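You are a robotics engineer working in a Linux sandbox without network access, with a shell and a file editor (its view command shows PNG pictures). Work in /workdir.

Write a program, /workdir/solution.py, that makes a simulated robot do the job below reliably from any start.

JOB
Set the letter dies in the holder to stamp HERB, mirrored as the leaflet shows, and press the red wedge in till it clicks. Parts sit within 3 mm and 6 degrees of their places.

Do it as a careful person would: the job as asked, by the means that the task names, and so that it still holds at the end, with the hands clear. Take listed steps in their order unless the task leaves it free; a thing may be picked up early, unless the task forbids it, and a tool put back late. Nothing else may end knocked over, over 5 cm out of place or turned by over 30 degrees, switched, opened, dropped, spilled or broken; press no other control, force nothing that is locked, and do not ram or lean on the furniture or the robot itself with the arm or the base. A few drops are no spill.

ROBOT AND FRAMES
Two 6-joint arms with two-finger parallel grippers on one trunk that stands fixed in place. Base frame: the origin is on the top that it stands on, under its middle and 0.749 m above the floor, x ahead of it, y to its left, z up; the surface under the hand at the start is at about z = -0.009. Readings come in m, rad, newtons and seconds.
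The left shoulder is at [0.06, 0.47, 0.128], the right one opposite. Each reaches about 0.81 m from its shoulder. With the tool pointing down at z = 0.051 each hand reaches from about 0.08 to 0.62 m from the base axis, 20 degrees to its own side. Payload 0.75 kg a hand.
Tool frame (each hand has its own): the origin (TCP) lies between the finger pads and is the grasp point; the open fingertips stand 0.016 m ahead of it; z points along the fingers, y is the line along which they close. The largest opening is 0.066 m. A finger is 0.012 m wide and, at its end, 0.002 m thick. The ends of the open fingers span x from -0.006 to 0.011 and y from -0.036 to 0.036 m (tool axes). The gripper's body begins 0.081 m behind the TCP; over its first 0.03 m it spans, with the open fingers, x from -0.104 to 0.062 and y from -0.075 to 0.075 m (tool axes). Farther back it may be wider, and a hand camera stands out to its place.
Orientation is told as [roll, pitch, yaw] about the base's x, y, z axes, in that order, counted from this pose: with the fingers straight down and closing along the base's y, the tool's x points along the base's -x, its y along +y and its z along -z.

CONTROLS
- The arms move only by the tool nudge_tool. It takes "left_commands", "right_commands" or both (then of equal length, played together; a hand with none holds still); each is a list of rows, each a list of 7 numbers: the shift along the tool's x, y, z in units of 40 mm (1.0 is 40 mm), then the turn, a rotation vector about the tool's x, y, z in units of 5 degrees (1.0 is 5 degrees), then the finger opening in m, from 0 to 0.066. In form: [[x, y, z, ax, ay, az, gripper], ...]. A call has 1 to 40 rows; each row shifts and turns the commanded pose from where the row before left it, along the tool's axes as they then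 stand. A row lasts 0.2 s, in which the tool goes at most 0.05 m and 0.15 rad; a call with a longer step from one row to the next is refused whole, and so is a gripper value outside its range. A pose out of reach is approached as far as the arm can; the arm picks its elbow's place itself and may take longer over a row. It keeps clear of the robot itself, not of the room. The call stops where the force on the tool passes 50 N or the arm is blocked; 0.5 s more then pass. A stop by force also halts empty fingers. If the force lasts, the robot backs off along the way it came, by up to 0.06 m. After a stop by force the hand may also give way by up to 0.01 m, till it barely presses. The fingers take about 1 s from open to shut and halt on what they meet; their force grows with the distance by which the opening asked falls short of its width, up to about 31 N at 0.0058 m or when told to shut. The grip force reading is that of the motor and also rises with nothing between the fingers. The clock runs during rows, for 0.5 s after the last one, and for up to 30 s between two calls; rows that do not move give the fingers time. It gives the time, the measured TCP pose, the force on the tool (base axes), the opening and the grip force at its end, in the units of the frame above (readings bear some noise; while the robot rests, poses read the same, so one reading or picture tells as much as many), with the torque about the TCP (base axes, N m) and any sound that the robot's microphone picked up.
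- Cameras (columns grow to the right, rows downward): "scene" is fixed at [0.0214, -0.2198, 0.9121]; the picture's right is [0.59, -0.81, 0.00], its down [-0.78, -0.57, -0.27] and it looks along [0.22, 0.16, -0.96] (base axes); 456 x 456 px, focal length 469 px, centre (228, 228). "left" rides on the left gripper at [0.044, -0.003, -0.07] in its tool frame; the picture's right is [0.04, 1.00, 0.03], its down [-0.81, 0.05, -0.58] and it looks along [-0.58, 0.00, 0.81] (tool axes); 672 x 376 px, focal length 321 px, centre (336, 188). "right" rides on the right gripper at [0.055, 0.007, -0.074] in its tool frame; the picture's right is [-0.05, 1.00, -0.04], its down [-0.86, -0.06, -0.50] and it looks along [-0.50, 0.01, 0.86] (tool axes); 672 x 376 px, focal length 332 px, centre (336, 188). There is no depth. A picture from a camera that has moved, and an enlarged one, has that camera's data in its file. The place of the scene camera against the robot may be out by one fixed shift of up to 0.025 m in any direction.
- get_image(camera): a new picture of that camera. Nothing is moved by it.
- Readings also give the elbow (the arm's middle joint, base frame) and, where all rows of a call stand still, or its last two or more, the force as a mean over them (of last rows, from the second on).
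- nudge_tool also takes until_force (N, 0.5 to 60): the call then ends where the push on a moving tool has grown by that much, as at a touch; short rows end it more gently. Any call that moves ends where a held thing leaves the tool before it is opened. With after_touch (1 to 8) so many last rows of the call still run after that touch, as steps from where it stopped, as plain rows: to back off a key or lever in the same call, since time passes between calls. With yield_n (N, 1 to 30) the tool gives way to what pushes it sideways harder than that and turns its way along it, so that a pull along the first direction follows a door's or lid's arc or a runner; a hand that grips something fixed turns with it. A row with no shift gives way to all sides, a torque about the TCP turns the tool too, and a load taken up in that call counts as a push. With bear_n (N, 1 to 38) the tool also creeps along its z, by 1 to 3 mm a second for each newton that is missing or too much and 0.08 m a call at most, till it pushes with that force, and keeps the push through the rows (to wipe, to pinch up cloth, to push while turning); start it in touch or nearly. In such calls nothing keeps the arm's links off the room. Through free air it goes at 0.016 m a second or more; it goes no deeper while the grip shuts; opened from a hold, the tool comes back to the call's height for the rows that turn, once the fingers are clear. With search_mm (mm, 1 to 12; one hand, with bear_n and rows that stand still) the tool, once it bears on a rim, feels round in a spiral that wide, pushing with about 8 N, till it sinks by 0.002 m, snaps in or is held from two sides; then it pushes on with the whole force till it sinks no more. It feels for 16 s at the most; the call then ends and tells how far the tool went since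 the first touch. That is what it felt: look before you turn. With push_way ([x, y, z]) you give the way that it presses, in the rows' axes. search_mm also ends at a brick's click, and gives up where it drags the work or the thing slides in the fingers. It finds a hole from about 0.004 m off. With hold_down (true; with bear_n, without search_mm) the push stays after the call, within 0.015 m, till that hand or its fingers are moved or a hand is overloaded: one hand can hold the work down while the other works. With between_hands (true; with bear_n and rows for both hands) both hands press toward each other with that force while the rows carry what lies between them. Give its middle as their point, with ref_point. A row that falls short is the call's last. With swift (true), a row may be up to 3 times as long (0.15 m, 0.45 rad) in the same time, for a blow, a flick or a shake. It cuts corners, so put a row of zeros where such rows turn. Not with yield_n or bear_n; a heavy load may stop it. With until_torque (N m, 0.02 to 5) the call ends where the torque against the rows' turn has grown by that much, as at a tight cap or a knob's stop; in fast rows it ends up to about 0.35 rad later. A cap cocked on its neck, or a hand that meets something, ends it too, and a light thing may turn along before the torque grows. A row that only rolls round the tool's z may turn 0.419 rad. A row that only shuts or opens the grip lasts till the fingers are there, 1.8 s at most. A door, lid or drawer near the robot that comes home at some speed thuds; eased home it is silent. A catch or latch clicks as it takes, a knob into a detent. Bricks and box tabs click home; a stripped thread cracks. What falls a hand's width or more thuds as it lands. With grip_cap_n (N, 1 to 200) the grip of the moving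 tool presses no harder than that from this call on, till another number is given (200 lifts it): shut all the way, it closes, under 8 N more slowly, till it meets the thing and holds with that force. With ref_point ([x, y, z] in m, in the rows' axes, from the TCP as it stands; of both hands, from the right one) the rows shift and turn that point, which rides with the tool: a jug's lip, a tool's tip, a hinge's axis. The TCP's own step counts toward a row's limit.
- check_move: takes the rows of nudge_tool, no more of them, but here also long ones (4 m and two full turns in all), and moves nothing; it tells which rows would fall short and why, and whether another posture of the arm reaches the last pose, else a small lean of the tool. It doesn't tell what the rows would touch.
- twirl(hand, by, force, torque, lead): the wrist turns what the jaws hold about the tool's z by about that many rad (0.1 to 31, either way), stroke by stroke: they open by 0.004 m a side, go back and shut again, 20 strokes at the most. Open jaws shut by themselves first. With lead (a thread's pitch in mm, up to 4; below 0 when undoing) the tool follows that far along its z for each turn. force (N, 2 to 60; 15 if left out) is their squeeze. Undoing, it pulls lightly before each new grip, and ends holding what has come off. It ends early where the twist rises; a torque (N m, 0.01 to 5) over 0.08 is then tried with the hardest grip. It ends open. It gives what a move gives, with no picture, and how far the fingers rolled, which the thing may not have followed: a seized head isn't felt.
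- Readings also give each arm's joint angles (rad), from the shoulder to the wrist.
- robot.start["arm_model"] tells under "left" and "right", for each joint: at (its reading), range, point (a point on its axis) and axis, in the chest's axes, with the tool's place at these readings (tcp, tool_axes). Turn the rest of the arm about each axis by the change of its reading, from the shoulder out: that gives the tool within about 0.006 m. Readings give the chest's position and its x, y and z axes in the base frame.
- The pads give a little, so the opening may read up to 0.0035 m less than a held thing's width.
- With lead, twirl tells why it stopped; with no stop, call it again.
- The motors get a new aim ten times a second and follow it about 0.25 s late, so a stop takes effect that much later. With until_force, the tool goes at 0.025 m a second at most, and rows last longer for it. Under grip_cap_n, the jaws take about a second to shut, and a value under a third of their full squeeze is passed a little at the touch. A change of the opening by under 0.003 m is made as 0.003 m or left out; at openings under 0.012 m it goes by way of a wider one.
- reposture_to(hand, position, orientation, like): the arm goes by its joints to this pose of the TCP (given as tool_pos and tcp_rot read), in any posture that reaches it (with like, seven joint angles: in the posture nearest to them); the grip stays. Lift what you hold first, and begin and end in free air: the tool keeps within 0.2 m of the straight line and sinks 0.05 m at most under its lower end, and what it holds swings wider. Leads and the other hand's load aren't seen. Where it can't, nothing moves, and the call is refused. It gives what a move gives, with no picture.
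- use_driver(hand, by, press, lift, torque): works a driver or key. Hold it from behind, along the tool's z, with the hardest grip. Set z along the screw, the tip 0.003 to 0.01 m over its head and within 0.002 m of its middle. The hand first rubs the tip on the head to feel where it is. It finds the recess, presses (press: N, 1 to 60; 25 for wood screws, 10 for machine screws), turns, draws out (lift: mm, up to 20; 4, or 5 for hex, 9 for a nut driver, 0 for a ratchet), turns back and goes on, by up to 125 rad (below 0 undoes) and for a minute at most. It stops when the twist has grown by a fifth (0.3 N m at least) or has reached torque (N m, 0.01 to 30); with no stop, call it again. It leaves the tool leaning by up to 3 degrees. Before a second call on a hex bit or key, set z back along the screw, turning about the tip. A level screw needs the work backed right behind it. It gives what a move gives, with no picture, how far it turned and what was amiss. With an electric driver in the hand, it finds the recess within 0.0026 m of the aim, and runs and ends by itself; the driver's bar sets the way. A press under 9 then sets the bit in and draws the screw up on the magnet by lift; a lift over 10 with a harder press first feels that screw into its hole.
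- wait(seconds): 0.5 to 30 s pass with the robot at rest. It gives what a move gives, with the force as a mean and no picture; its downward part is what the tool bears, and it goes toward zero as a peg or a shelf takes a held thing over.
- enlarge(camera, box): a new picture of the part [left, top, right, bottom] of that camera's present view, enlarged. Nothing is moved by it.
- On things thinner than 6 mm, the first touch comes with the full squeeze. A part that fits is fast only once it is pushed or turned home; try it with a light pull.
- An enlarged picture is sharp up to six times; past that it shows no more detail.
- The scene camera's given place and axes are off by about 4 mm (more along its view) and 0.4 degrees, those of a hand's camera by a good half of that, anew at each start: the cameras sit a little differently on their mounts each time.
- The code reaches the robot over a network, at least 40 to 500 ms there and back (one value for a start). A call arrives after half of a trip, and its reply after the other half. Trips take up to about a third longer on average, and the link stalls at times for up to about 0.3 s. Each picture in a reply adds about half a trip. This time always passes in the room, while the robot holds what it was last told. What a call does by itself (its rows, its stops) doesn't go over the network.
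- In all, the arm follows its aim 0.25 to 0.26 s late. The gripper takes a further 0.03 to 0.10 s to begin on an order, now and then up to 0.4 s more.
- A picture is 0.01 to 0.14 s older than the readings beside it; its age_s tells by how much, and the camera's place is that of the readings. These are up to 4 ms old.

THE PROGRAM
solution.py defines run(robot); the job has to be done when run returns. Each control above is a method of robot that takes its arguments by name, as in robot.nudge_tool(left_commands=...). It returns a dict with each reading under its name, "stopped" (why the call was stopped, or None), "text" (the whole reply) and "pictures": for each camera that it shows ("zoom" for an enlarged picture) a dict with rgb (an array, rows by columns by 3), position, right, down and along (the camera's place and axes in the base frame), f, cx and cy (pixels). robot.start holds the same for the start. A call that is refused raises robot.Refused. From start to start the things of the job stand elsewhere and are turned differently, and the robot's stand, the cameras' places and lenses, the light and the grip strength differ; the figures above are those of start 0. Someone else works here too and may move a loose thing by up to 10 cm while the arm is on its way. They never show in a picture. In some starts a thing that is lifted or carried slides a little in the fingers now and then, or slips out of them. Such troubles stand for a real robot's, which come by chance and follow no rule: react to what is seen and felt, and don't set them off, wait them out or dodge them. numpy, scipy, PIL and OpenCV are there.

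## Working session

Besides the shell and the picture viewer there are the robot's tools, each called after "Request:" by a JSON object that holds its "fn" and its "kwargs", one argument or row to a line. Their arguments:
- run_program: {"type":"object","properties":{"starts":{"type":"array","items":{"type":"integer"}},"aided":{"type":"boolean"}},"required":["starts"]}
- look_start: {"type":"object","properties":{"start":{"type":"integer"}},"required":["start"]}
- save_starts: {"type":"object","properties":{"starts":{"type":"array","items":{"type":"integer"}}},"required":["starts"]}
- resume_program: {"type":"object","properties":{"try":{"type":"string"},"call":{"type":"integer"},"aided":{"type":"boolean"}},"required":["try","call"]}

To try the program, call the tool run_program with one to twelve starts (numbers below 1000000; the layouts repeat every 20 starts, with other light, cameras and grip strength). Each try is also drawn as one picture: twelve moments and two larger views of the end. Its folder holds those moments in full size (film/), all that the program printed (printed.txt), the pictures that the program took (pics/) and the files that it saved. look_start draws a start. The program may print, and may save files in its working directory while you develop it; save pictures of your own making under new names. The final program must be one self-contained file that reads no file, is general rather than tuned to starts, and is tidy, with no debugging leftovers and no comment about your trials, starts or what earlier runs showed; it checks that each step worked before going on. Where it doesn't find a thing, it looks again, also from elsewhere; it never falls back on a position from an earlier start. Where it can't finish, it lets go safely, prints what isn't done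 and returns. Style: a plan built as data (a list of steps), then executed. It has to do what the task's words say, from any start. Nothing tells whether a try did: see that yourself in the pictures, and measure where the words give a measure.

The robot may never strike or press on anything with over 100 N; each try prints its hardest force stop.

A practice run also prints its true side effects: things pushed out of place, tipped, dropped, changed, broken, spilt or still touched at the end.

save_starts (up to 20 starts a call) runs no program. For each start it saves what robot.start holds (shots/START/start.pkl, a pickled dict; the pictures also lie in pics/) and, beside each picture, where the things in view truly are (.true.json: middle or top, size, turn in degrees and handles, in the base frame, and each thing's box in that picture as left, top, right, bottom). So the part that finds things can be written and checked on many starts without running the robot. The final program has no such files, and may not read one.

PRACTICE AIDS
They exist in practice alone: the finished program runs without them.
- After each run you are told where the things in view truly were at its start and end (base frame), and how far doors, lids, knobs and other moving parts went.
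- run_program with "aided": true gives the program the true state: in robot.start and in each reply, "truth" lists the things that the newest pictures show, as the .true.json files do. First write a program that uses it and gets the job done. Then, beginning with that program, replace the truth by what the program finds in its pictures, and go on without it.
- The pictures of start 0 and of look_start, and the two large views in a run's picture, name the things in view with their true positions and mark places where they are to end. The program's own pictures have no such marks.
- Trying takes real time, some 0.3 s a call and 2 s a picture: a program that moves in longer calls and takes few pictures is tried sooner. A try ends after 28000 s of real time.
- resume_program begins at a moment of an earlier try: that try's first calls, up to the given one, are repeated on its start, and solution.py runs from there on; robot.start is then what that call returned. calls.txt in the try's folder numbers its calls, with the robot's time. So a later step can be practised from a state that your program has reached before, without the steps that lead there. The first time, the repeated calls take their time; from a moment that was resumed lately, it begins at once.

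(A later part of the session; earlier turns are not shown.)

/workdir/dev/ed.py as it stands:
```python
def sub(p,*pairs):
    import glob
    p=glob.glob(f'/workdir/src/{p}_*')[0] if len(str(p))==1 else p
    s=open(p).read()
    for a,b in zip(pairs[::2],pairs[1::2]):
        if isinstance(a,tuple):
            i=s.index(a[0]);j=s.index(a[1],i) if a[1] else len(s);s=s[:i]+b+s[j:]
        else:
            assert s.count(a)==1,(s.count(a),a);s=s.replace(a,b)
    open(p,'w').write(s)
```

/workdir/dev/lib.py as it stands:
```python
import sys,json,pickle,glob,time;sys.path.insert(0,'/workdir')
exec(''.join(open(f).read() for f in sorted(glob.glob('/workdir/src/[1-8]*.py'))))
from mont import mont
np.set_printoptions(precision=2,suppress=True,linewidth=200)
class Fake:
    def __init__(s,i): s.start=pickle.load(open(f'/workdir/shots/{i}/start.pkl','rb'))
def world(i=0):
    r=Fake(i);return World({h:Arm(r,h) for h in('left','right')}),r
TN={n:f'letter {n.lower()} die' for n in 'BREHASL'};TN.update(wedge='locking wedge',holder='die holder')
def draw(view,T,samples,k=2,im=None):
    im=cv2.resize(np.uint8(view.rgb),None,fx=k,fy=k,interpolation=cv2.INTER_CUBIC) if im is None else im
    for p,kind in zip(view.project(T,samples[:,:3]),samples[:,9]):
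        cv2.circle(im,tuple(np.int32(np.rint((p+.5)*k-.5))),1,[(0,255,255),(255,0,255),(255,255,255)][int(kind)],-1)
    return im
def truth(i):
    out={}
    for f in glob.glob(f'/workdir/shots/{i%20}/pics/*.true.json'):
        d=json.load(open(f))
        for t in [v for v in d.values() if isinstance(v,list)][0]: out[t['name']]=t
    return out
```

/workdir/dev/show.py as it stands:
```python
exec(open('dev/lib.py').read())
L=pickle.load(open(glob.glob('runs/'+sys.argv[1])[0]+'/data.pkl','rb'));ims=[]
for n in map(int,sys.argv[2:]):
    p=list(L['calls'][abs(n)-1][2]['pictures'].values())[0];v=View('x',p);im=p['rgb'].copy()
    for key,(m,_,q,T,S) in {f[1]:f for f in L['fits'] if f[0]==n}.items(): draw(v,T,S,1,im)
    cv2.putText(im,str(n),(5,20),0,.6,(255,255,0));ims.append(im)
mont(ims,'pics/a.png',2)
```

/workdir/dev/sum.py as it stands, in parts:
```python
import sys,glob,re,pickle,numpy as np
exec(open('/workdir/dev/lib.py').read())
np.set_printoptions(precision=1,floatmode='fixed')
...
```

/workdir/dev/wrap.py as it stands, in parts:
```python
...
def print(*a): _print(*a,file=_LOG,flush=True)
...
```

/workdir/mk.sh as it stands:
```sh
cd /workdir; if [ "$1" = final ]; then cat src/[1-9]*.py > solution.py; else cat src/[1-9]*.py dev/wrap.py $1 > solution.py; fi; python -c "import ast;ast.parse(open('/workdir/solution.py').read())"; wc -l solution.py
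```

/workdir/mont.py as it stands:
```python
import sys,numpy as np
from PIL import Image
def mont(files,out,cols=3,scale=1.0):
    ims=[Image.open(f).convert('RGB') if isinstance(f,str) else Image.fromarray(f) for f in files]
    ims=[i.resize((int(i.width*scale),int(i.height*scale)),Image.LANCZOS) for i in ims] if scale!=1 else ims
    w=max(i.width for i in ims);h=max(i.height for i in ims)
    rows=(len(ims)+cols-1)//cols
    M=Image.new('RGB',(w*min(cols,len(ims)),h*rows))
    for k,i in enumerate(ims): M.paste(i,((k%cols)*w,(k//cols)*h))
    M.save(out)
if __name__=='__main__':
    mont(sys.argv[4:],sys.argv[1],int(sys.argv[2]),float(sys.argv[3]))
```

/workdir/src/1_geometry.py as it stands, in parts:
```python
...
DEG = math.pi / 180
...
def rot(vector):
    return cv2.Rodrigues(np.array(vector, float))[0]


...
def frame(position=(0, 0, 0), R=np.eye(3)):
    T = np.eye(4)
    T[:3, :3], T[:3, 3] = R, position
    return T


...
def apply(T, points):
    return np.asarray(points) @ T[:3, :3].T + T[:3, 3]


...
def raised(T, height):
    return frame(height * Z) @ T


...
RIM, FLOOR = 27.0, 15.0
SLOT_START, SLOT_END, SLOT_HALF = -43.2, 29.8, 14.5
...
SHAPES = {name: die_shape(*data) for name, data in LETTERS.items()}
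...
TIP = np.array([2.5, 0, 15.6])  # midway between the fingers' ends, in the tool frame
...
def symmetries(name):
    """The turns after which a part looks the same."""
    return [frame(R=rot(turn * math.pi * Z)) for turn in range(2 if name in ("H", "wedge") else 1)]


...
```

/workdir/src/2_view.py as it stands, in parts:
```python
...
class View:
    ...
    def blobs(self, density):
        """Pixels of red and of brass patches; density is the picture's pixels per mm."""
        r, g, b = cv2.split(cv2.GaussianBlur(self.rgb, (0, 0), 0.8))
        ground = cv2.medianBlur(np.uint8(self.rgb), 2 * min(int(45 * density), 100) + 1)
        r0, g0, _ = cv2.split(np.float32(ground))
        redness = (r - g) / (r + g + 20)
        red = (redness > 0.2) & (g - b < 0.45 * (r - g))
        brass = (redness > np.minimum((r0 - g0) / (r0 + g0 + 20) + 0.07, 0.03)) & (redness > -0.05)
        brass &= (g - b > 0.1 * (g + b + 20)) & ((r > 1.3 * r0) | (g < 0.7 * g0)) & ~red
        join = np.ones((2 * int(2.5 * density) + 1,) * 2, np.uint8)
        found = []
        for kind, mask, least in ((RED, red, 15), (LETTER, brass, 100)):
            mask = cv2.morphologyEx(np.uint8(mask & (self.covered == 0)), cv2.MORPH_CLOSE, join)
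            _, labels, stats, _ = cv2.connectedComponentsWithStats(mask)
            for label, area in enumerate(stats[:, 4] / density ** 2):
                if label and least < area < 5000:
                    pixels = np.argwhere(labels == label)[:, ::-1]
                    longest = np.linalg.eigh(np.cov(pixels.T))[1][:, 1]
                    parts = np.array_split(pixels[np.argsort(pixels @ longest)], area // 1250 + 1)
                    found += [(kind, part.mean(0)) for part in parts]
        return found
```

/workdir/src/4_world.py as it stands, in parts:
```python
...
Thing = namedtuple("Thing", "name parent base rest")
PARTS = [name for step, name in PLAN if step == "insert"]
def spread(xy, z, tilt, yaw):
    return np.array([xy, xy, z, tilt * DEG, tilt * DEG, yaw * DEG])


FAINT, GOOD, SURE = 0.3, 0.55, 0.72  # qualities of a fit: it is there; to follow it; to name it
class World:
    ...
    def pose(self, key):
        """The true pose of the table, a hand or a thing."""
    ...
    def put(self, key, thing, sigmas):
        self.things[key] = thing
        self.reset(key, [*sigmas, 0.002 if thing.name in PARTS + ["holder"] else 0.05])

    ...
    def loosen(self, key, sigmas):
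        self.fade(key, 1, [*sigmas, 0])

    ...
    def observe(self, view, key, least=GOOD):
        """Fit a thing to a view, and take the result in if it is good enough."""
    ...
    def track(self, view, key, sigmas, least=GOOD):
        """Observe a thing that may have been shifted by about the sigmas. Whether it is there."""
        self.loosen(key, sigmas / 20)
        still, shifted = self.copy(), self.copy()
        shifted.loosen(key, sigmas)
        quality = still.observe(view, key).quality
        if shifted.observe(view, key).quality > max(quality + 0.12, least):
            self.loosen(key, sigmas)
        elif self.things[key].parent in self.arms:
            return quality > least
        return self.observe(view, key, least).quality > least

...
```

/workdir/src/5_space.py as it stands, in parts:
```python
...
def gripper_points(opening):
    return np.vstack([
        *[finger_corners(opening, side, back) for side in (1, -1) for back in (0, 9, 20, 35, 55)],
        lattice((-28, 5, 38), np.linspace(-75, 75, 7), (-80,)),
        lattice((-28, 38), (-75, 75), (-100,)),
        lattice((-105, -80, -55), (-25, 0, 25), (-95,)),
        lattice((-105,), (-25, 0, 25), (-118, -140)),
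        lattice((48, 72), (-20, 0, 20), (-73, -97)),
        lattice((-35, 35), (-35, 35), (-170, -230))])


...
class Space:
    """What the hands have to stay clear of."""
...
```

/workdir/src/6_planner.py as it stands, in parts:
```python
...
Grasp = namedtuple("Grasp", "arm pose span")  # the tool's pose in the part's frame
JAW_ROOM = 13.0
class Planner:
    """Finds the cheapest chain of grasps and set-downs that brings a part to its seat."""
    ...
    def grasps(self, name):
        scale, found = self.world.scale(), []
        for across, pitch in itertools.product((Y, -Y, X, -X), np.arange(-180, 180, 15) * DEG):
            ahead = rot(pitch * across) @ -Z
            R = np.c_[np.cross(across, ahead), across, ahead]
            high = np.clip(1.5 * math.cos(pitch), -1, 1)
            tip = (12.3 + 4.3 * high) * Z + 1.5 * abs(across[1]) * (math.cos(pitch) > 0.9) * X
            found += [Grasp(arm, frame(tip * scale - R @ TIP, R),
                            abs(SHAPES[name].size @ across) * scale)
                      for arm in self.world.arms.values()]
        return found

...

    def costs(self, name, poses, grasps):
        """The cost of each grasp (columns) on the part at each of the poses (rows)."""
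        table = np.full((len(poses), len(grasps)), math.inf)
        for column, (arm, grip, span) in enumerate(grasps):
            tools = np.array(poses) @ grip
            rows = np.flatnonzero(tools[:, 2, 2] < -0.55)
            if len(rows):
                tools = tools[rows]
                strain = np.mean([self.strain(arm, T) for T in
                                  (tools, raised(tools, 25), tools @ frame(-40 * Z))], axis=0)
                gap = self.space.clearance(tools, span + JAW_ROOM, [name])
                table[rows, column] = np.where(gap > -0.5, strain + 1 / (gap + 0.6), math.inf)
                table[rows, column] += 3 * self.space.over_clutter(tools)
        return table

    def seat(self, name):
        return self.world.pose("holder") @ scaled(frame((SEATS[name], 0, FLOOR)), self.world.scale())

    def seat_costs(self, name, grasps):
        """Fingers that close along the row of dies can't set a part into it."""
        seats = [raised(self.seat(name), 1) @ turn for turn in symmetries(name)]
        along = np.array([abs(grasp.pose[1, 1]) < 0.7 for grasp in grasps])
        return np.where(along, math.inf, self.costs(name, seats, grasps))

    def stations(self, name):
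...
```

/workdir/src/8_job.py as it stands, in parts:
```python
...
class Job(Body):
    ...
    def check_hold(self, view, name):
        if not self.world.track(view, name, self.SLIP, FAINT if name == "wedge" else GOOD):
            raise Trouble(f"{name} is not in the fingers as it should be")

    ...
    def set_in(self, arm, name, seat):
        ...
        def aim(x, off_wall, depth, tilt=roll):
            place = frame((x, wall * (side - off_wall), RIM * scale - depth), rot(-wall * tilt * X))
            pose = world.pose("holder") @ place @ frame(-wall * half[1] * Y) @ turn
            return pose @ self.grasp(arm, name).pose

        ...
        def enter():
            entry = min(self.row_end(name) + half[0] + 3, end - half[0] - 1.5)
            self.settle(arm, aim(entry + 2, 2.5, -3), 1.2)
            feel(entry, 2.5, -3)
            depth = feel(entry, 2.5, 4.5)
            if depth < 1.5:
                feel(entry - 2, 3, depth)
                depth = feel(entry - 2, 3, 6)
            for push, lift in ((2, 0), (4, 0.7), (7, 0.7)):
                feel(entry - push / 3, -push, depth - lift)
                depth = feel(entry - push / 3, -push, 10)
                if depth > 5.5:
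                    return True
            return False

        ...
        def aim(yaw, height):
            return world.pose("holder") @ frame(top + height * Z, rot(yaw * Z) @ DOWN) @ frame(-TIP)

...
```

```bash
cd /workdir && python dev/show.py 014_start0 90 92 116 118; sed -n "/set_in \['wedge/,/press/p" runs/014_start3/log.txt | grep -v "fit . [BREH]" | cut -c1-150 | head -22; grep "choose_grasp" runs/014_start3/log.txt | tail -1; for s in 0 5 8; do grep "press" runs/014_start$s/log.txt | cut -c1-140; done
```

```text
>> set_in ['wedge']
182 l travel<set_in 46 F [0.7 0.4 2.6] w19.4  ('wedge',) [ 6.7 -3.1 44.1 -8.5 -0.4 -0.2]  TRUE mid[ 8.8 -0.5 45.1] -180.0 9
   183 fit l holder 0.85 [-1.8 -0.0 -1.2  0.2  0.3 -0.3] 
   183 fit l wedge 0.82 [-7.2 -0.3 -0.6 -0.8 17.3  0.2] rel[ 15.8  -2.1  45.7  -7.7 -18.0   1.6] TRUE mid[ 8.8 -0.5 45.1] -180.0 9
184 l settle<set_in 17 F [-5.2  9.9 -0.4] w19.4  ('wedge',) [ 4.5 -1.6 38.5 -8.5 -0.4  0.0]  TRUE mid[ 1.9  0.5 40.1] 177.0 20
185 l settle<set_in 6 F [-0.7  0.6  3.3] w19.4  ('wedge',) [ 5.3 -2.5 18.0 -9.0 -0.1 -0.1]  TRUE mid[ 1.8 -0.5 19.1] 177.0 20
   186 fit l holder 0.83 [-0.0  0.1  0.0  0.1 -0.0  0.1] 
187 l settle<set_in 5 F [  8.7 -13.5  -3.7] w19.4  ('wedge',) [ 3.0 -3.0 16.3 -8.6 -0.3  0.2]  TRUE mid[ 0.6 -1.3 18.1] 177.0 20
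188 l settle<set_in 3 F [ 4.1 -8.7 -5.7] w19.4  ('wedge',) [ 2.7 -3.2 16.7 -8.2 -0.1 -0.1]  TRUE mid[ 0.6 -1.3 18.1] 177.0 20
189 l settle<set_in 4 F [ 2.5 -4.1 -3.2] w19.4  ('wedge',) [ 3.0 -3.1 16.4 -7.9  0.1  0.2]  TRUE mid[ 0.6 -1.3 18.1] 178.0 20
190 l settle<set_in 3 F [ 0.3 -5.0 -2.9] w19.4  ('wedge',) [ 2.0 -4.5 17.1 -8.2  0.4 -0.0]  TRUE mid[ 0.6 -1.3 18.1] 177.0 20
191 l settle<set_in 3 F [ 3.0 -8.2 -1.8] w19.4  ('wedge',) [ 2.2 -4.4 17.3 -8.3  0.3 -0.1]  TRUE mid[ 0.6 -1.3 19.1] 177.0 20
192 l settle<set_in 3 F [  6.2 -11.2  -2.1] w19.4  ('wedge',) [ 2.1 -4.0 17.2 -8.3  0.3  0.1]  TRUE mid[ 0.6 -1.3 19.1] 177.0 20
193 l settle<set_in 3 F [  6.5 -12.9  -2.2] w19.4  ('wedge',) [ 2.1 -4.1 17.0 -8.3  0.3  0.1]  TRUE mid[ 0.6 -1.3 19.1] 177.0 20
194 l settle<set_in 3 F [  4.6 -12.7  -0.9] w19.4  ('wedge',) [ 2.3 -3.9 17.0 -8.2  0.3  0.1]  TRUE mid[ 0.6 -1.3 19.1] 177.0 20
195 l settle<set_in 3 F [-2.6 -4.1 -3.3] w19.4  ('wedge',) [-0.2 -3.6 17.3 -8.8  0.6 -0.1]  TRUE mid[ 0.6 -1.3 19.1] 177.0 21
196 l feel<set_in 3 F [  6.5 -12.7  -1.0] w19.4  ('wedge',) [-0.4 -3.3 17.0 -8.5  0.7 -0.3]  TRUE mid[ 0.8 -0.3 18.1] 177.0 21
197 l feel<set_in 5 F [-4.2  2.8  2.3] w19.4  ('wedge',) [-0.1 -2.8 15.0 -8.6  0.8 -0.2]  TRUE mid[ 0.8 -0.3 17.1] 177.0 21
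198 l feel<set_in 6 F [  4.3 -10.7  -5.8] w19.4  ('wedge',) [-3.2 -2.4 15.6 -8.3  1.6 -0.4]  TRUE mid[ 0.8 -0.3 17.1] 177.0 21
199 l feel<set_in 4 F [  4.9 -12.7  -1.5] w19.4  ('wedge',) [-3.2 -1.2 13.4 -7.6  0.1  0.3]  TRUE mid[-0.1  0.8 15.1] 178.0 20
200 l feel<set_in 4 F [-2.3 -3.1  1.5] w19.4  ('wedge',) [-3.2  2.1 14.8 -8.1 -0.6  0.1]  TRUE mid[ 0.3  3.8 16.1] 178.0 19
201 l feel<set_in 4 F [-7.1  7.0  7.0] w19.4  ('wedge',) [-3.0  2.9 13.4 -8.1 -0.8 -0.2]  TRUE mid[-0.5  4.9 15.1] 177.0 19
  = choose_grasp left y[0.0 1.0 0.0] z[-0.7  0.0 -0.7]
>> press ['wedge']
227 r travel<press 37 F [0.7 1.3 3.6] w65.8   [ 274.1 -111.3   58.3]  TRUE mid[0.4 0.4 1.2] 0.0 0
229 r grip<press 4 F [-1.5 -3.5  0.6] w3.4   [ 275.2 -113.0   56.9]  TRUE mid[0.4 0.4 1.2] 0.0 0
230 r settle<press 6 F [0.2 0.0 2.9] w3.4   [ 276.7 -110.2   35.6]  TRUE mid[0.4 0.4 1.2] 0.0 0
231 r settle<press 4 F [ 0.5  0.7 -0.8] w3.4   [ 275.3 -109.8   35.5]  TRUE mid[0.4 0.4 1.2] 0.0 0
232 r settle<press 3 F [ 1.9  2.2 -0.9] w3.4   [ 275.3 -109.8   35.5]  TRUE mid[0.4 0.4 1.2] 0.0 0
233 r settle<press 3 F [ 1.2  2.4 -0.8] w3.4   [ 273.7 -109.3   35.6]  TRUE mid[0.4 0.4 1.2] 0.0 0
234 r press<perform 3 F [-1.4 -2.3  1.0] w3.4   [ 273.7 -109.2   32.2]  TRUE mid[0.4 0.4 1.2] 0.0 0
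235 r bear<press 2 F [1.1 1.6 2.9] w3.4   [ 273.3 -109.6   30.6]  TRUE mid[0.4 0.4 1.2] 0.0 0
236 r bear<press 4 F [-1.7 -3.5  6.3] w3.4   [ 272.1 -110.8   30.4]  TRUE mid[0.4 0.4 1.2] 0.0 1
237 r bear<press 4 F [ 0.4 -0.7 13.7] w3.4   [ 272.2 -110.6   30.4]  TRUE mid[0.4 0.4 1.2] 0.0 1
238 r bear<press 4 F [ 1.6  1.6 19.7] w3.4   [ 272.3 -110.7   29.4]  TRUE mid[0.4 0.4 0.2] 0.0 1
239 r bear<press 11 F [-0.8 -2.3 -2.2] w3.4   [ 272.1 -111.6   29.6]  TRUE mid[0.4 0.4 0.2] 0.0 0
240 r press<perform 8 F [-0.6  0.4 -5.6] w3.4   [ 271.3 -112.0   59.4]  TRUE mid[0.4 0.4 0.2] 0.0 0
241 r grip<press 4 F [ 1.9  1.3 -3.0] w65.9   [ 271.8 -112.0   60.2]  TRUE mid[0.4 0.4 0.2] 0.0 0
>> press ['wedge']
194 l travel<press 23 F [-0.3  0.9  1.9] w65.9   [256.5  15.5  65.4]  TRUE mid[ 0.5 -0.3  1.8] 0.0 0
196 l grip<press 4 F [ 1.8 -3.9  2.6] w4.3   [256.5  15.9  63.0]  TRUE mid[ 0.4 -0.3  1.7] 0.0 0
197 l settle<press 5 F [ 0.8 -0.9  3.3] w4.3   [255.9  14.2  45.3]  TRUE mid[ 0.4 -0.3  1.7] 0.0 0
198 l press<perform 3 F [-2.3  6.4  2.5] w4.3   [256.5  13.9  41.0]  TRUE mid[ 0.4 -0.3  1.7] 0.0 0
199 l bear<press 2 F [0.2 0.0 5.6] w4.3   [256.5  13.8  40.9]  TRUE mid[-0.5  0.1  1.7] 0.0 0
200 l bear<press 4 F [ 0.0 -1.2 10.9] w4.3   [257.1  14.1  40.6]  TRUE mid[-0.5  0.1  0.7] 0.0 1
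201 l bear<press 4 F [ 1.6 -2.9 16.5] w4.3   [256.7  14.2  39.7]  TRUE mid[-0.5  0.1  0.7] 0.0 0
202 l bear<press 10 F [-1.7  3.2 -1.8] w4.3   [256.3  14.4  39.7]  TRUE mid[-0.5  0.1  0.7] 0.0 0
203 l press<perform 9 F [ 0.2  0.1 -5.5] w4.3   [256.8  14.0  69.1]  TRUE mid[-0.5  0.1  0.7] 0.0 0
204 l grip<press 4 F [ 0.0  2.1 -0.3] w65.9   [256.6  14.3  69.2]  TRUE mid[-0.5  0.1  0.7] 0.0 0
>> press ['wedge']
201 r travel<press 37 F [1.8 1.4 3.4] w65.9   [ 250.3 -155.1   64.8]  TRUE mid[-0.3 -0.6  2.0] 0.0 0
203 r grip<press 4 F [1.3 1.8 2.4] w4.8   [ 250.9 -155.4   64.5]  TRUE mid[-0.3 -0.6  2.0] 0.0 0
204 r settle<press 6 F [0.4 2.0 3.1] w4.8   [ 250.7 -153.2   41.7]  TRUE mid[-0.3 -0.6  2.0] 0.0 0
205 r settle<press 4 F [ 2.2  3.0 -1.0] w4.8   [ 251.2 -153.5   41.8]  TRUE mid[-0.3 -0.6  2.0] 0.0 0
206 r press<perform 3 F [0.5 0.3 3.6] w4.8   [ 251.2 -153.4   39.9]  TRUE mid[-0.3 -0.6  2.0] 0.0 0
207 r bear<press 2 F [1.8 3.3 1.8] w4.8   [ 250.4 -154.9   38.9]  TRUE mid[-0.3 -0.6  2.0] 0.0 0
208 r bear<press 4 F [0.7 0.3 6.3] w4.8   [ 250.2 -155.8   37.7]  TRUE mid[ 0.7 -0.6  1.0] 0.0 0
209 r bear<press 3 F [ 2.4  1.1 12.7] w4.8   [ 249.9 -156.0   37.3]  TRUE mid[ 0.7 -0.6  1.0] 0.0 1
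210 r bear<press 3 F [ 1.9  3.4 17.9] w4.8   [ 249.6 -155.8   36.6]  TRUE mid[ 0.7 -0.6 -0.0] 0.0 0
211 r bear<press 9 F [-3.0 -4.2 -3.0] w4.8   [ 248.9 -156.0   37.2]  TRUE mid[-0.3 -0.6 -0.0] 0.0 0
212 r press<perform 8 F [ 0.6 -1.7 -5.2] w4.8   [ 248.8 -157.0   67.6]  TRUE mid[-0.3 -0.6 -0.0] 0.0 0
213 r grip<press 4 F [ 0.9  0.0 -0.8] w65.9   [ 249.0 -157.1   67.6]  TRUE mid[-0.3 -0.6 -0.0] 0.0 0
```

View /workdir/pics/a.png

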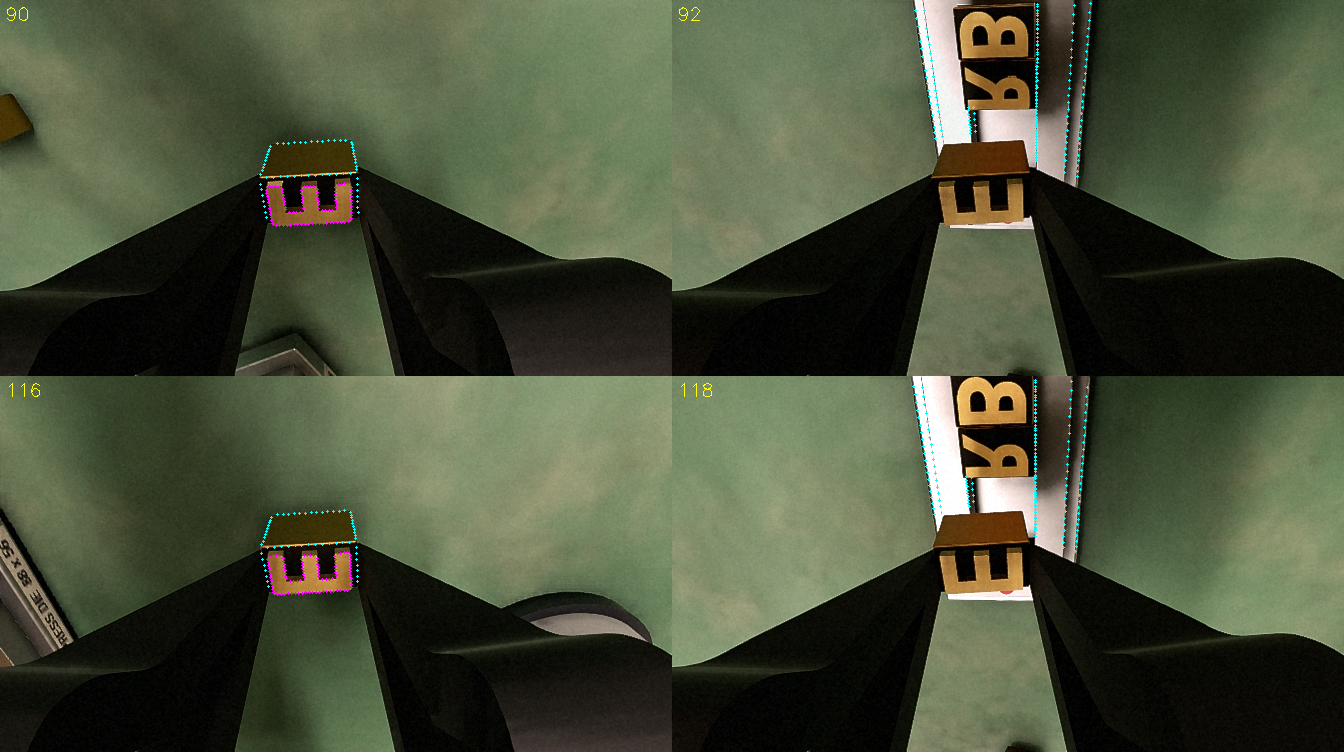

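```bash
cd /workdir && python - <<'EOF'
exec(open('/workdir/dev/ed.py').read())
sub(4,('        quality = still.observe','        return self.observe(view, key, least).quality > least'),'''        quality, held = still.observe(view, key).quality, self.things[key].parent in self.arms
        if shifted.observe(view, key).quality > max(quality + (0.5 if held else 0.12), least):
            self.loosen(key, sigmas)
        elif held:
            return quality > 0
''')
sub(5,'for back in (0, 9, 20, 35, 55)]','for back in (0, 7, 11, 20, 35, 55)]')
sub(6,('            tip = (12.3','        return found'),'''            span = abs(SHAPES[name].size @ across) * scale
            for aside in (2.7, -2.7) if across[1] and math.cos(pitch) > 0.9 else (0,):
                tip = np.array([aside, 0, 12.3 + 4.3 * high]) * scale
                found += [Grasp(arm, frame(tip - R @ TIP, R), span) for arm in self.world.arms.values()]
''','''    def costs(self, name, poses, grasps):''','''    def costs(self, name, poses, grasps, room=JAW_ROOM):''','span + JAW_ROOM, [name])','span + room, [name])',
'''        seats = [raised(self.seat(name), 1) @ turn for turn in symmetries(name)]
''','''        seats = [raised(self.seat(name), 1) @ turn for turn in symmetries(name)]
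        leaning = [self.seat(name) @ frame((-2, 0, 1)) @ turn for turn in symmetries(name)]
        costs = np.maximum(self.costs(name, seats, grasps), self.costs(name, leaning, grasps, -6))
''','np.where(along, math.inf, self.costs(name, seats, grasps))','np.where(along, math.inf, costs)')
sub(8,'self.SLIP, FAINT if name == "wedge" else GOOD)','self.SLIP, FAINT)','aim(entry + 2, 2.5, -3), 1.2)','aim(entry + 2, 2.5, -3), 1.5)')
EOF
python - <<'EOF'
exec(open('/workdir/dev/lib.py').read())
w,r=world(5);sp=Space(w);p=Planner(w,sp)
w.put('holder',Thing('holder','table',frame((250,-80,0),rot(-1.5*Z)),np.eye(4)),spread(1,1,1,1))
x=SLOT_START
for n in PARTS:
    G=p.grasps(n);c=p.seat_costs(n,G)
    print(n)
    for g,cc in zip(G,c.T):
        if g.arm.side=='right' and g.pose[1,1]>.5 and cc.min()<1e9 or g.arm.side=='right' and g.pose[1,1]<-.5 and cc.min()<1e9: print('  ',g.pose[1,1],'pitch %3.0f'%(math.atan2(-g.pose[0,2],-g.pose[2,2])/DEG),apply(g.pose,TIP),cc)
    wd=SHAPES[n].size[0];w.put(n,Thing(n,'holder',frame((x+wd/2+.3)*X),frame(FLOOR*Z)),spread(1,1,1,1));x+=wd+.2
EOF
```

```text
B
   1.0 pitch -30 [ 0.   0.  16.6] [1.11]
   1.0 pitch -15 [ 2.7  0.  16.6] [0.41]
   1.0 pitch -15 [-2.7  0.  16.6] [0.41]
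   1.0 pitch  -0 [ 2.7  0.  16.6] [0.28]
   1.0 pitch  -0 [-2.7  0.  16.6] [0.28]
   1.0 pitch  15 [ 2.7  0.  16.6] [0.41]
   1.0 pitch  15 [-2.7  0.  16.6] [0.41]
   1.0 pitch  30 [ 0.   0.  16.6] [0.72]
   1.0 pitch  45 [ 0.   0.  16.6] [1.29]
   -1.0 pitch  45 [ 0.   0.  16.6] [1.3]
   -1.0 pitch  30 [ 0.   0.  16.6] [0.69]
   -1.0 pitch  15 [ 2.7  0.  16.6] [0.35]
   -1.0 pitch  15 [-2.7  0.  16.6] [0.35]
   -1.0 pitch  -0 [ 2.7  0.  16.6] [0.21]
   -1.0 pitch  -0 [-2.7  0.  16.6] [0.21]
   -1.0 pitch -15 [ 2.7  0.  16.6] [0.34]
   -1.0 pitch -15 [-2.7  0.  16.6] [0.34]
   -1.0 pitch -30 [ 0.   0.  16.6] [1.16]
R
   1.0 pitch -15 [ 2.7  0.  16.6] [0.94]
   1.0 pitch  -0 [ 2.7  0.  16.6] [0.33]
   1.0 pitch  15 [ 2.7  0.  16.6] [0.4]
   1.0 pitch  15 [-2.7  0.  16.6] [5.]
   1.0 pitch  30 [ 0.   0.  16.6] [0.72]
   1.0 pitch  45 [ 0.   0.  16.6] [1.29]
   -1.0 pitch  45 [ 0.   0.  16.6] [1.31]
   -1.0 pitch  30 [ 0.   0.  16.6] [0.69]
   -1.0 pitch  15 [ 2.7  0.  16.6] [0.35]
   -1.0 pitch  15 [-2.7  0.  16.6] [4.95]
   -1.0 pitch  -0 [ 2.7  0.  16.6] [0.43]
E
   1.0 pitch -15 [ 2.7  0.  16.6] [2.75]
   1.0 pitch  -0 [ 2.7  0.  16.6] [0.42]
   1.0 pitch  15 [ 2.7  0.  16.6] [0.4]
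   1.0 pitch  30 [ 0.   0.  16.6] [0.76]
   1.0 pitch  45 [ 0.   0.  16.6] [1.28]
   -1.0 pitch  45 [ 0.   0.  16.6] [1.31]
   -1.0 pitch  30 [ 0.   0.  16.6] [0.73]
   -1.0 pitch  15 [ 2.7  0.  16.6] [0.35]
   -1.0 pitch  -0 [ 2.7  0.  16.6] [0.72]
H
   1.0 pitch -45 [ 0.   0.  16.6] [ inf 1.31]
   1.0 pitch -30 [ 0.   0.  16.6] [ inf 0.69]
   1.0 pitch -15 [ 2.7  0.  16.6] [0.69 1.  ]
   1.0 pitch -15 [-2.7  0.  16.6] [ inf 0.35]
   1.0 pitch  -0 [ 2.7  0.  16.6] [0.28  inf]
   1.0 pitch  -0 [-2.7  0.  16.6] [ inf 0.32]
   1.0 pitch  15 [ 2.7  0.  16.6] [0.4 inf]
   1.0 pitch  15 [-2.7  0.  16.6] [1.04 1.65]
   1.0 pitch  30 [ 0.   0.  16.6] [0.71  inf]
   1.0 pitch  45 [ 0.   0.  16.6] [1.28  inf]
   -1.0 pitch  45 [ 0.   0.  16.6] [1.31  inf]
   -1.0 pitch  30 [ 0.   0.  16.6] [0.69  inf]
   -1.0 pitch  15 [ 2.7  0.  16.6] [0.35  inf]
   -1.0 pitch  15 [-2.7  0.  16.6] [1.   0.69]
   -1.0 pitch  -0 [ 2.7  0.  16.6] [0.32  inf]
   -1.0 pitch  -0 [-2.7  0.  16.6] [ inf 0.28]
   -1.0 pitch -15 [ 2.7  0.  16.6] [1.65 1.04]
   -1.0 pitch -15 [-2.7  0.  16.6] [inf 0.4]
   -1.0 pitch -30 [ 0.   0.  16.6] [ inf 0.71]
   -1.0 pitch -45 [ 0.   0.  16.6] [ inf 1.28]
wedge
   1.0 pitch -45 [ 0.   0.  16.6] [ inf 1.24]
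   1.0 pitch -30 [ 0.   0.  16.6] [ inf 0.77]
   1.0 pitch -15 [ 2.7  0.  16.6] [6.62  inf]
   1.0 pitch -15 [-2.7  0.  16.6] [ inf 0.36]
   1.0 pitch  -0 [ 2.7  0.  16.6] [0.47  inf]
   1.0 pitch  -0 [-2.7  0.  16.6] [ inf 0.84]
   1.0 pitch  15 [ 2.7  0.  16.6] [0.39  inf]
   1.0 pitch  30 [ 0.   0.  16.6] [0.79  inf]
   1.0 pitch  45 [ 0.   0.  16.6] [1.21  inf]
   -1.0 pitch  45 [ 0.   0.  16.6] [1.24  inf]
   -1.0 pitch  30 [ 0.   0.  16.6] [0.77  inf]
   -1.0 pitch  15 [ 2.7  0.  16.6] [0.36  inf]
   -1.0 pitch  15 [-2.7  0.  16.6] [ inf 6.62]
   -1.0 pitch  -0 [ 2.7  0.  16.6] [0.84  inf]
   -1.0 pitch  -0 [-2.7  0.  16.6] [ inf 0.47]
   -1.0 pitch -15 [-2.7  0.  16.6] [ inf 0.39]
   -1.0 pitch -30 [ 0.   0.  16.6] [ inf 0.79]
   -1.0 pitch -45 [ 0.   0.  16.6] [ inf 1.21]
```

```bash
cd /workdir && sh mk.sh && wc -l src/*.py dev/wrap.py solution.py && cat src/8_job.py src/9_run.py
```

```text
1513 solution.py
   259 src/1_geometry.py
   177 src/2_view.py
   131 src/3_arm.py
   229 src/4_world.py
   113 src/5_space.py
   104 src/6_planner.py
   162 src/7_body.py
   253 src/8_job.py
    11 src/9_run.py
    74 dev/wrap.py
  1513 solution.py
  3026 total
# ---------------------------------------------------------------- the job

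class Job(Body):
    """The steps of the plan."""

    SLIP = np.array([3, 0.3, 3, DEG, 10 * DEG, DEG])  # of a held part, in the tool's axes

    def __init__(self, robot):
        super().__init__(robot)
        self.done, self.oriented = set(), None

    def remaining(self):
        """The plan from the first step on that isn't done or has come undone."""
        self.done = {(step, name) for step, name in self.done
                     if name in [None, *self.world.children("holder")]}
        return [step for step in PLAN if step not in self.done]

    def perform(self, step, name):
        getattr(self, step)(*filter(None, [name]))
        self.done.add((step, name))

    def recover(self):
        """Set down what is still held, and draw the hands back."""
        world = self.world
        for arm in set(self.arms.values()) - self.parked:
            arm.grip(arm.opening)
            for name in world.children(arm.side):
                if arm.width < arm.opening + 1.5:
                    world.forget(name)
            if not world.children(arm.side):
                self.let_go(arm)
        self.park(*self.arms.values())
        for arm in self.arms.values():
            for name in world.children(arm.side):
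                self.scan(self.picture("scene"), [Z])
                self.set_down(arm, *self.planner.choose_station(name, self.grasp(arm, name))[1:])
                self.park(arm)

    def survey(self):
        world = self.world
        self.park(*self.arms.values())
        scene = self.picture("scene")
        self.space.chart(scene)
        self.find(["holder"] + PARTS)
        for arm in self.arms.values():
            for headings, distance in ((range(0, 180, 30), 240), (range(180, 360, 30), 190)):
                poses = self.vantages(arm, world.middle("holder"), distance,
                                      np.array(headings) * DEG, np.arange(40, 81, 10) * DEG)
                if poses:
                    self.follow(self.view_from(*poses[0][1:]), ["holder", *world.things])
        self.space.chart(scene)
        self.space.explain_clutter(scene)

    def insert(self, name):
        for _ in range(5):
            self.find(["holder", name])
            arm = self.pick(name)
            pose, lying = self.planner.choose_target(name, self.grasp(arm, name))
            if lying is None:
                return self.set_in(arm, name, pose)
            self.set_down(arm, pose, lying)
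        raise Trouble(f"{name} doesn't get to the holder")

    def orient_wedge(self):
        """Tell the lying wedge's tapered foot from its head, by looking at it from the sides."""
        world, margin = self.world, 0.0
        across = world.pose("wedge")[:3, 1]
        poses = [min((pose for arm in self.arms.values() for pose in self.vantages(
            arm, world.middle("wedge"), 170, math.atan2(across[1], across[0])
            + np.array([turn - 15, turn, turn + 15]) * DEG, np.array([30, 40]) * DEG)),
            key=lambda pose: pose[0], default=None) for turn in (-20, 20, 160, 200)]
        for _, arm, pose in sorted(filter(None, poses), key=lambda pose: pose[0]):
            zoom = self.close_up(self.view_from(arm, pose), world.middle("wedge"), 26)
            self.require(zoom, "wedge", 0.3)
            seen = world.lying("wedge")
            flipped = seen._replace(rest=seen.rest @ frame(2 * SHAPES["wedge"].middle, DOWN))
            margin += world.probe(zoom, seen).quality - world.probe(zoom, flipped).quality
            if margin < 0:
                world.discover(zoom, flipped)
                margin = -margin
            if margin > 0.2:
                break
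        self.oriented = world.things["wedge"]

    def pick(self, name):
        world = self.world
        if name == "wedge" and world.things[name] is not self.oriented:
            self.orient_wedge()
        arm, grip, span = self.planner.choose_grasp(name)
        arm.opening = span + JAW_ROOM
        self.go(arm, world.pose(name) @ grip @ frame(-45 * Z))
        self.require(self.close_up(self.picture(arm.side), world.middle(name), 40), name, SURE)
        self.settle(arm, world.pose(name) @ grip @ frame(-18 * Z), 2)
        self.require(self.picture(arm.side), name)
        self.settle(arm, world.pose(name) @ grip, 1)
        arm.grip(span - 7)
        if abs(arm.width - span + 1.5) > 3:
            world.forget(name)
            raise Trouble(f"the fingers missed {name}")
        world.attach(name, arm.side)
        self.move(arm, raised(world.pose(arm.side), 25))
        view = self.picture(arm.side)
        world.observe(view, name)
        self.check_hold(view, name)
        return arm

    def grasp(self, arm, name):
        return Grasp(arm, inv(self.world.pose(name)) @ self.world.pose(arm.side), arm.width)

    def check_hold(self, view, name):
        if not self.world.track(view, name, self.SLIP, FAINT):
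            raise Trouble(f"{name} is not in the fingers as it should be")

    def let_go(self, arm):
        arm.bear(arm.joints, 0)
        arm.grip(min(arm.width + JAW_ROOM, 66))

    def set_down(self, arm, pose, lying):
        world, name = self.world, lying.name
        self.go(arm, raised(pose, 35) @ self.grasp(arm, name).pose)
        view = self.picture(arm.side)
        self.follow(view, world.children("table"))
        world.track(view, name, self.SLIP)
        self.settle(arm, raised(pose, 6) @ self.grasp(arm, name).pose, 2)
        self.move(arm, raised(pose, -0.5) @ self.grasp(arm, name).pose, free=False)
        self.let_go(arm)
        world.put(name, lying, spread(2, 0.1, 0.2, 3))
        self.oriented = lying
        self.move(arm, world.pose(arm.side) @ frame(-35 * Z))

    def look_at_holder(self, arm):
        """Measure the holder, the parts in it and the part in the hand."""
        view = self.picture(arm.side)
        self.require(view, "holder")
        for name in self.world.children(arm.side):
            self.check_hold(view, name)
        for name in self.world.children("holder"):
            self.world.track(view, name, spread(1.5, 0, 0, 1))
        return view

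    def set_in(self, arm, name, seat):
        """Dip one edge of the tilted part into the slot, lean it on the wall, slide it down."""
        world, scale = self.world, self.world.scale()
        turn = inv(self.planner.seat(name)) @ seat
        half, roll = SHAPES[name].size * scale / 2, 3 / SHAPES[name].size[1]
        end, side = np.multiply((POCKET_END, POCKET_HALF) if name == "wedge"
                                else (SLOT_END, SLOT_HALF), scale)

        def aim(x, off_wall, depth, tilt=roll):
            place = frame((x, wall * (side - off_wall), RIM * scale - depth), rot(-wall * tilt * X))
            pose = world.pose("holder") @ place @ frame(-wall * half[1] * Y) @ turn
            return pose @ self.grasp(arm, name).pose

        def feel(*stop):
            """Move in touch with the holder. Gives the depth that the low edge reaches."""
            low_edge = apply(inv(turn @ self.grasp(arm, name).pose), wall * half[1] * Y)
            self.move(arm, aim(*stop), low_edge, (0.012, 0.0008, 0.04), free=False)
            return RIM * scale - apply(self.in_holder(arm.side), low_edge)[2]

        def enter():
            entry = min(self.row_end(name) + half[0] + 3, end - half[0] - 1.5)
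            self.settle(arm, aim(entry + 2, 2.5, -3), 1.5)
            feel(entry, 2.5, -3)
            depth = feel(entry, 2.5, 4.5)
            if depth < 1.5:
                feel(entry - 2, 3, depth)
                depth = feel(entry - 2, 3, 6)
            for push, lift in ((2, 0), (4, 0.7), (7, 0.7)):
                feel(entry - push / 3, -push, depth - lift)
                depth = feel(entry - push / 3, -push, 10)
                if depth > 5.5:
                    return True
            return False

        home, strains = SEATS[name] * scale, {}
        for wall in (1, -1):
            strains[wall] = self.planner.strain(arm, aim(home, 3, -26)[None])[0]
        wall = min(strains, key=strains.get)
        self.go(arm, aim(home + 5, 3, -28))
        for _ in range(4):
            self.look_at_holder(arm)
            self.settle(arm, aim(home + 4, 3, -22), 2)
            self.settle(arm, aim(home + 4, 3, -4), 2)
            self.look_at_holder(arm)
            if enter():
                break
            self.move(arm, raised(world.pose(arm.side), 25))
        else:
            raise Trouble(f"{name} doesn't enter the holder")
        feel(self.in_holder(name)[0, 3], 0, 11, 0)
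        packed = self.packed_end(name) + half[0]
        for x in [home] if name in PARTS[-2:] else [packed - 1.5, packed - 4]:
            feel(x, 0.4, 11, 0)
            if self.in_holder(name)[0, 3] < packed + 1:
                break
        self.look_at_holder(arm)
        if self.in_holder(name)[2, 3] > RIM * scale - 5:
            raise Trouble(f"{name} doesn't go down into the holder")
        self.let_go(arm)
        world.put(name, Thing(name, "holder", frame(home * X), frame(FLOOR * Z)),
                  spread(1, 1.5 if name == "wedge" else 0.1, 0.2, 1.5))
        self.move(arm, world.pose(arm.side) @ frame(-40 * Z))
        self.require(self.look_at_holder(arm), name, FAINT if name == "wedge" else GOOD)

    def in_holder(self, key):
        return inv(self.world.pose("holder")) @ self.world.pose(key)

    def packed_end(self, name):
        """Where, along the holder, the parts before this one end when they are packed tight."""
        widths = [SHAPES[other].size[0] for other in PARTS[:PARTS.index(name)]]
        return (SLOT_START + sum(widths)) * self.world.scale()

    def row_end(self, name):
        """Where the parts before this one end as they stand."""
        sides = [self.in_holder(other)[0, 3] + SHAPES[other].size[0] * self.world.scale() / 2
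                 for other in PARTS[:PARTS.index(name)]]
        return max([self.packed_end(name), *sides])

    def press(self, name):
        """Push the wedge home with the shut fingers."""
        world = self.world
        top = apply(self.in_holder(name), 2 * SHAPES[name].middle * world.scale()) + X

        def aim(yaw, height):
            return world.pose("holder") @ frame(top + height * Z, rot(yaw * Z) @ DOWN) @ frame(-TIP)

        arm, yaw = min(itertools.product(self.arms.values(), np.arange(4) * math.pi / 2),
                       key=lambda way: self.planner.strain(way[0], aim(way[1], 20)[None])[0])
        arm.opening = 66
        self.go(arm, aim(yaw, 25))
        self.require(self.look_at_holder(arm), name, FAINT)
        arm.grip(4)
        self.settle(arm, aim(yaw, 3), 1)
        self.move(arm, aim(yaw, -2), leeway=(0.012, 0, 0.04), free=False)
        touch = arm.joints
        for force in (6, 12, 18, 24, 30, 35, 40, 44):
            arm.bear(touch, force)
            if self.clicked() or norm(arm.reply[f"{arm.side}_ft_force"]) > 44:
                break
        arm.bear(touch, 0)
        self.move(arm, raised(world.pose(arm.side), 30))
        arm.grip(66)
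        self.require(self.look_at_holder(arm), name, FAINT)
        if not self.clicked():
            raise Trouble("the wedge didn't click")

    def clicked(self):
        return any(sound in arm.heard for sound in ("snap", "click") for arm in self.arms.values())

    def inspect(self):
        self.park(*self.arms.values())


def run(robot):
    job, troubles = Job(robot), 0
    while job.remaining() and troubles < 4:
        try:
            job.perform(*job.remaining()[0])
        except (Trouble, robot.Refused) as trouble:
            print("Trouble:", trouble)
            troubles += 1
            job.recover()
    for step, name in job.remaining():
        print("Not done:", step, name or "")
```

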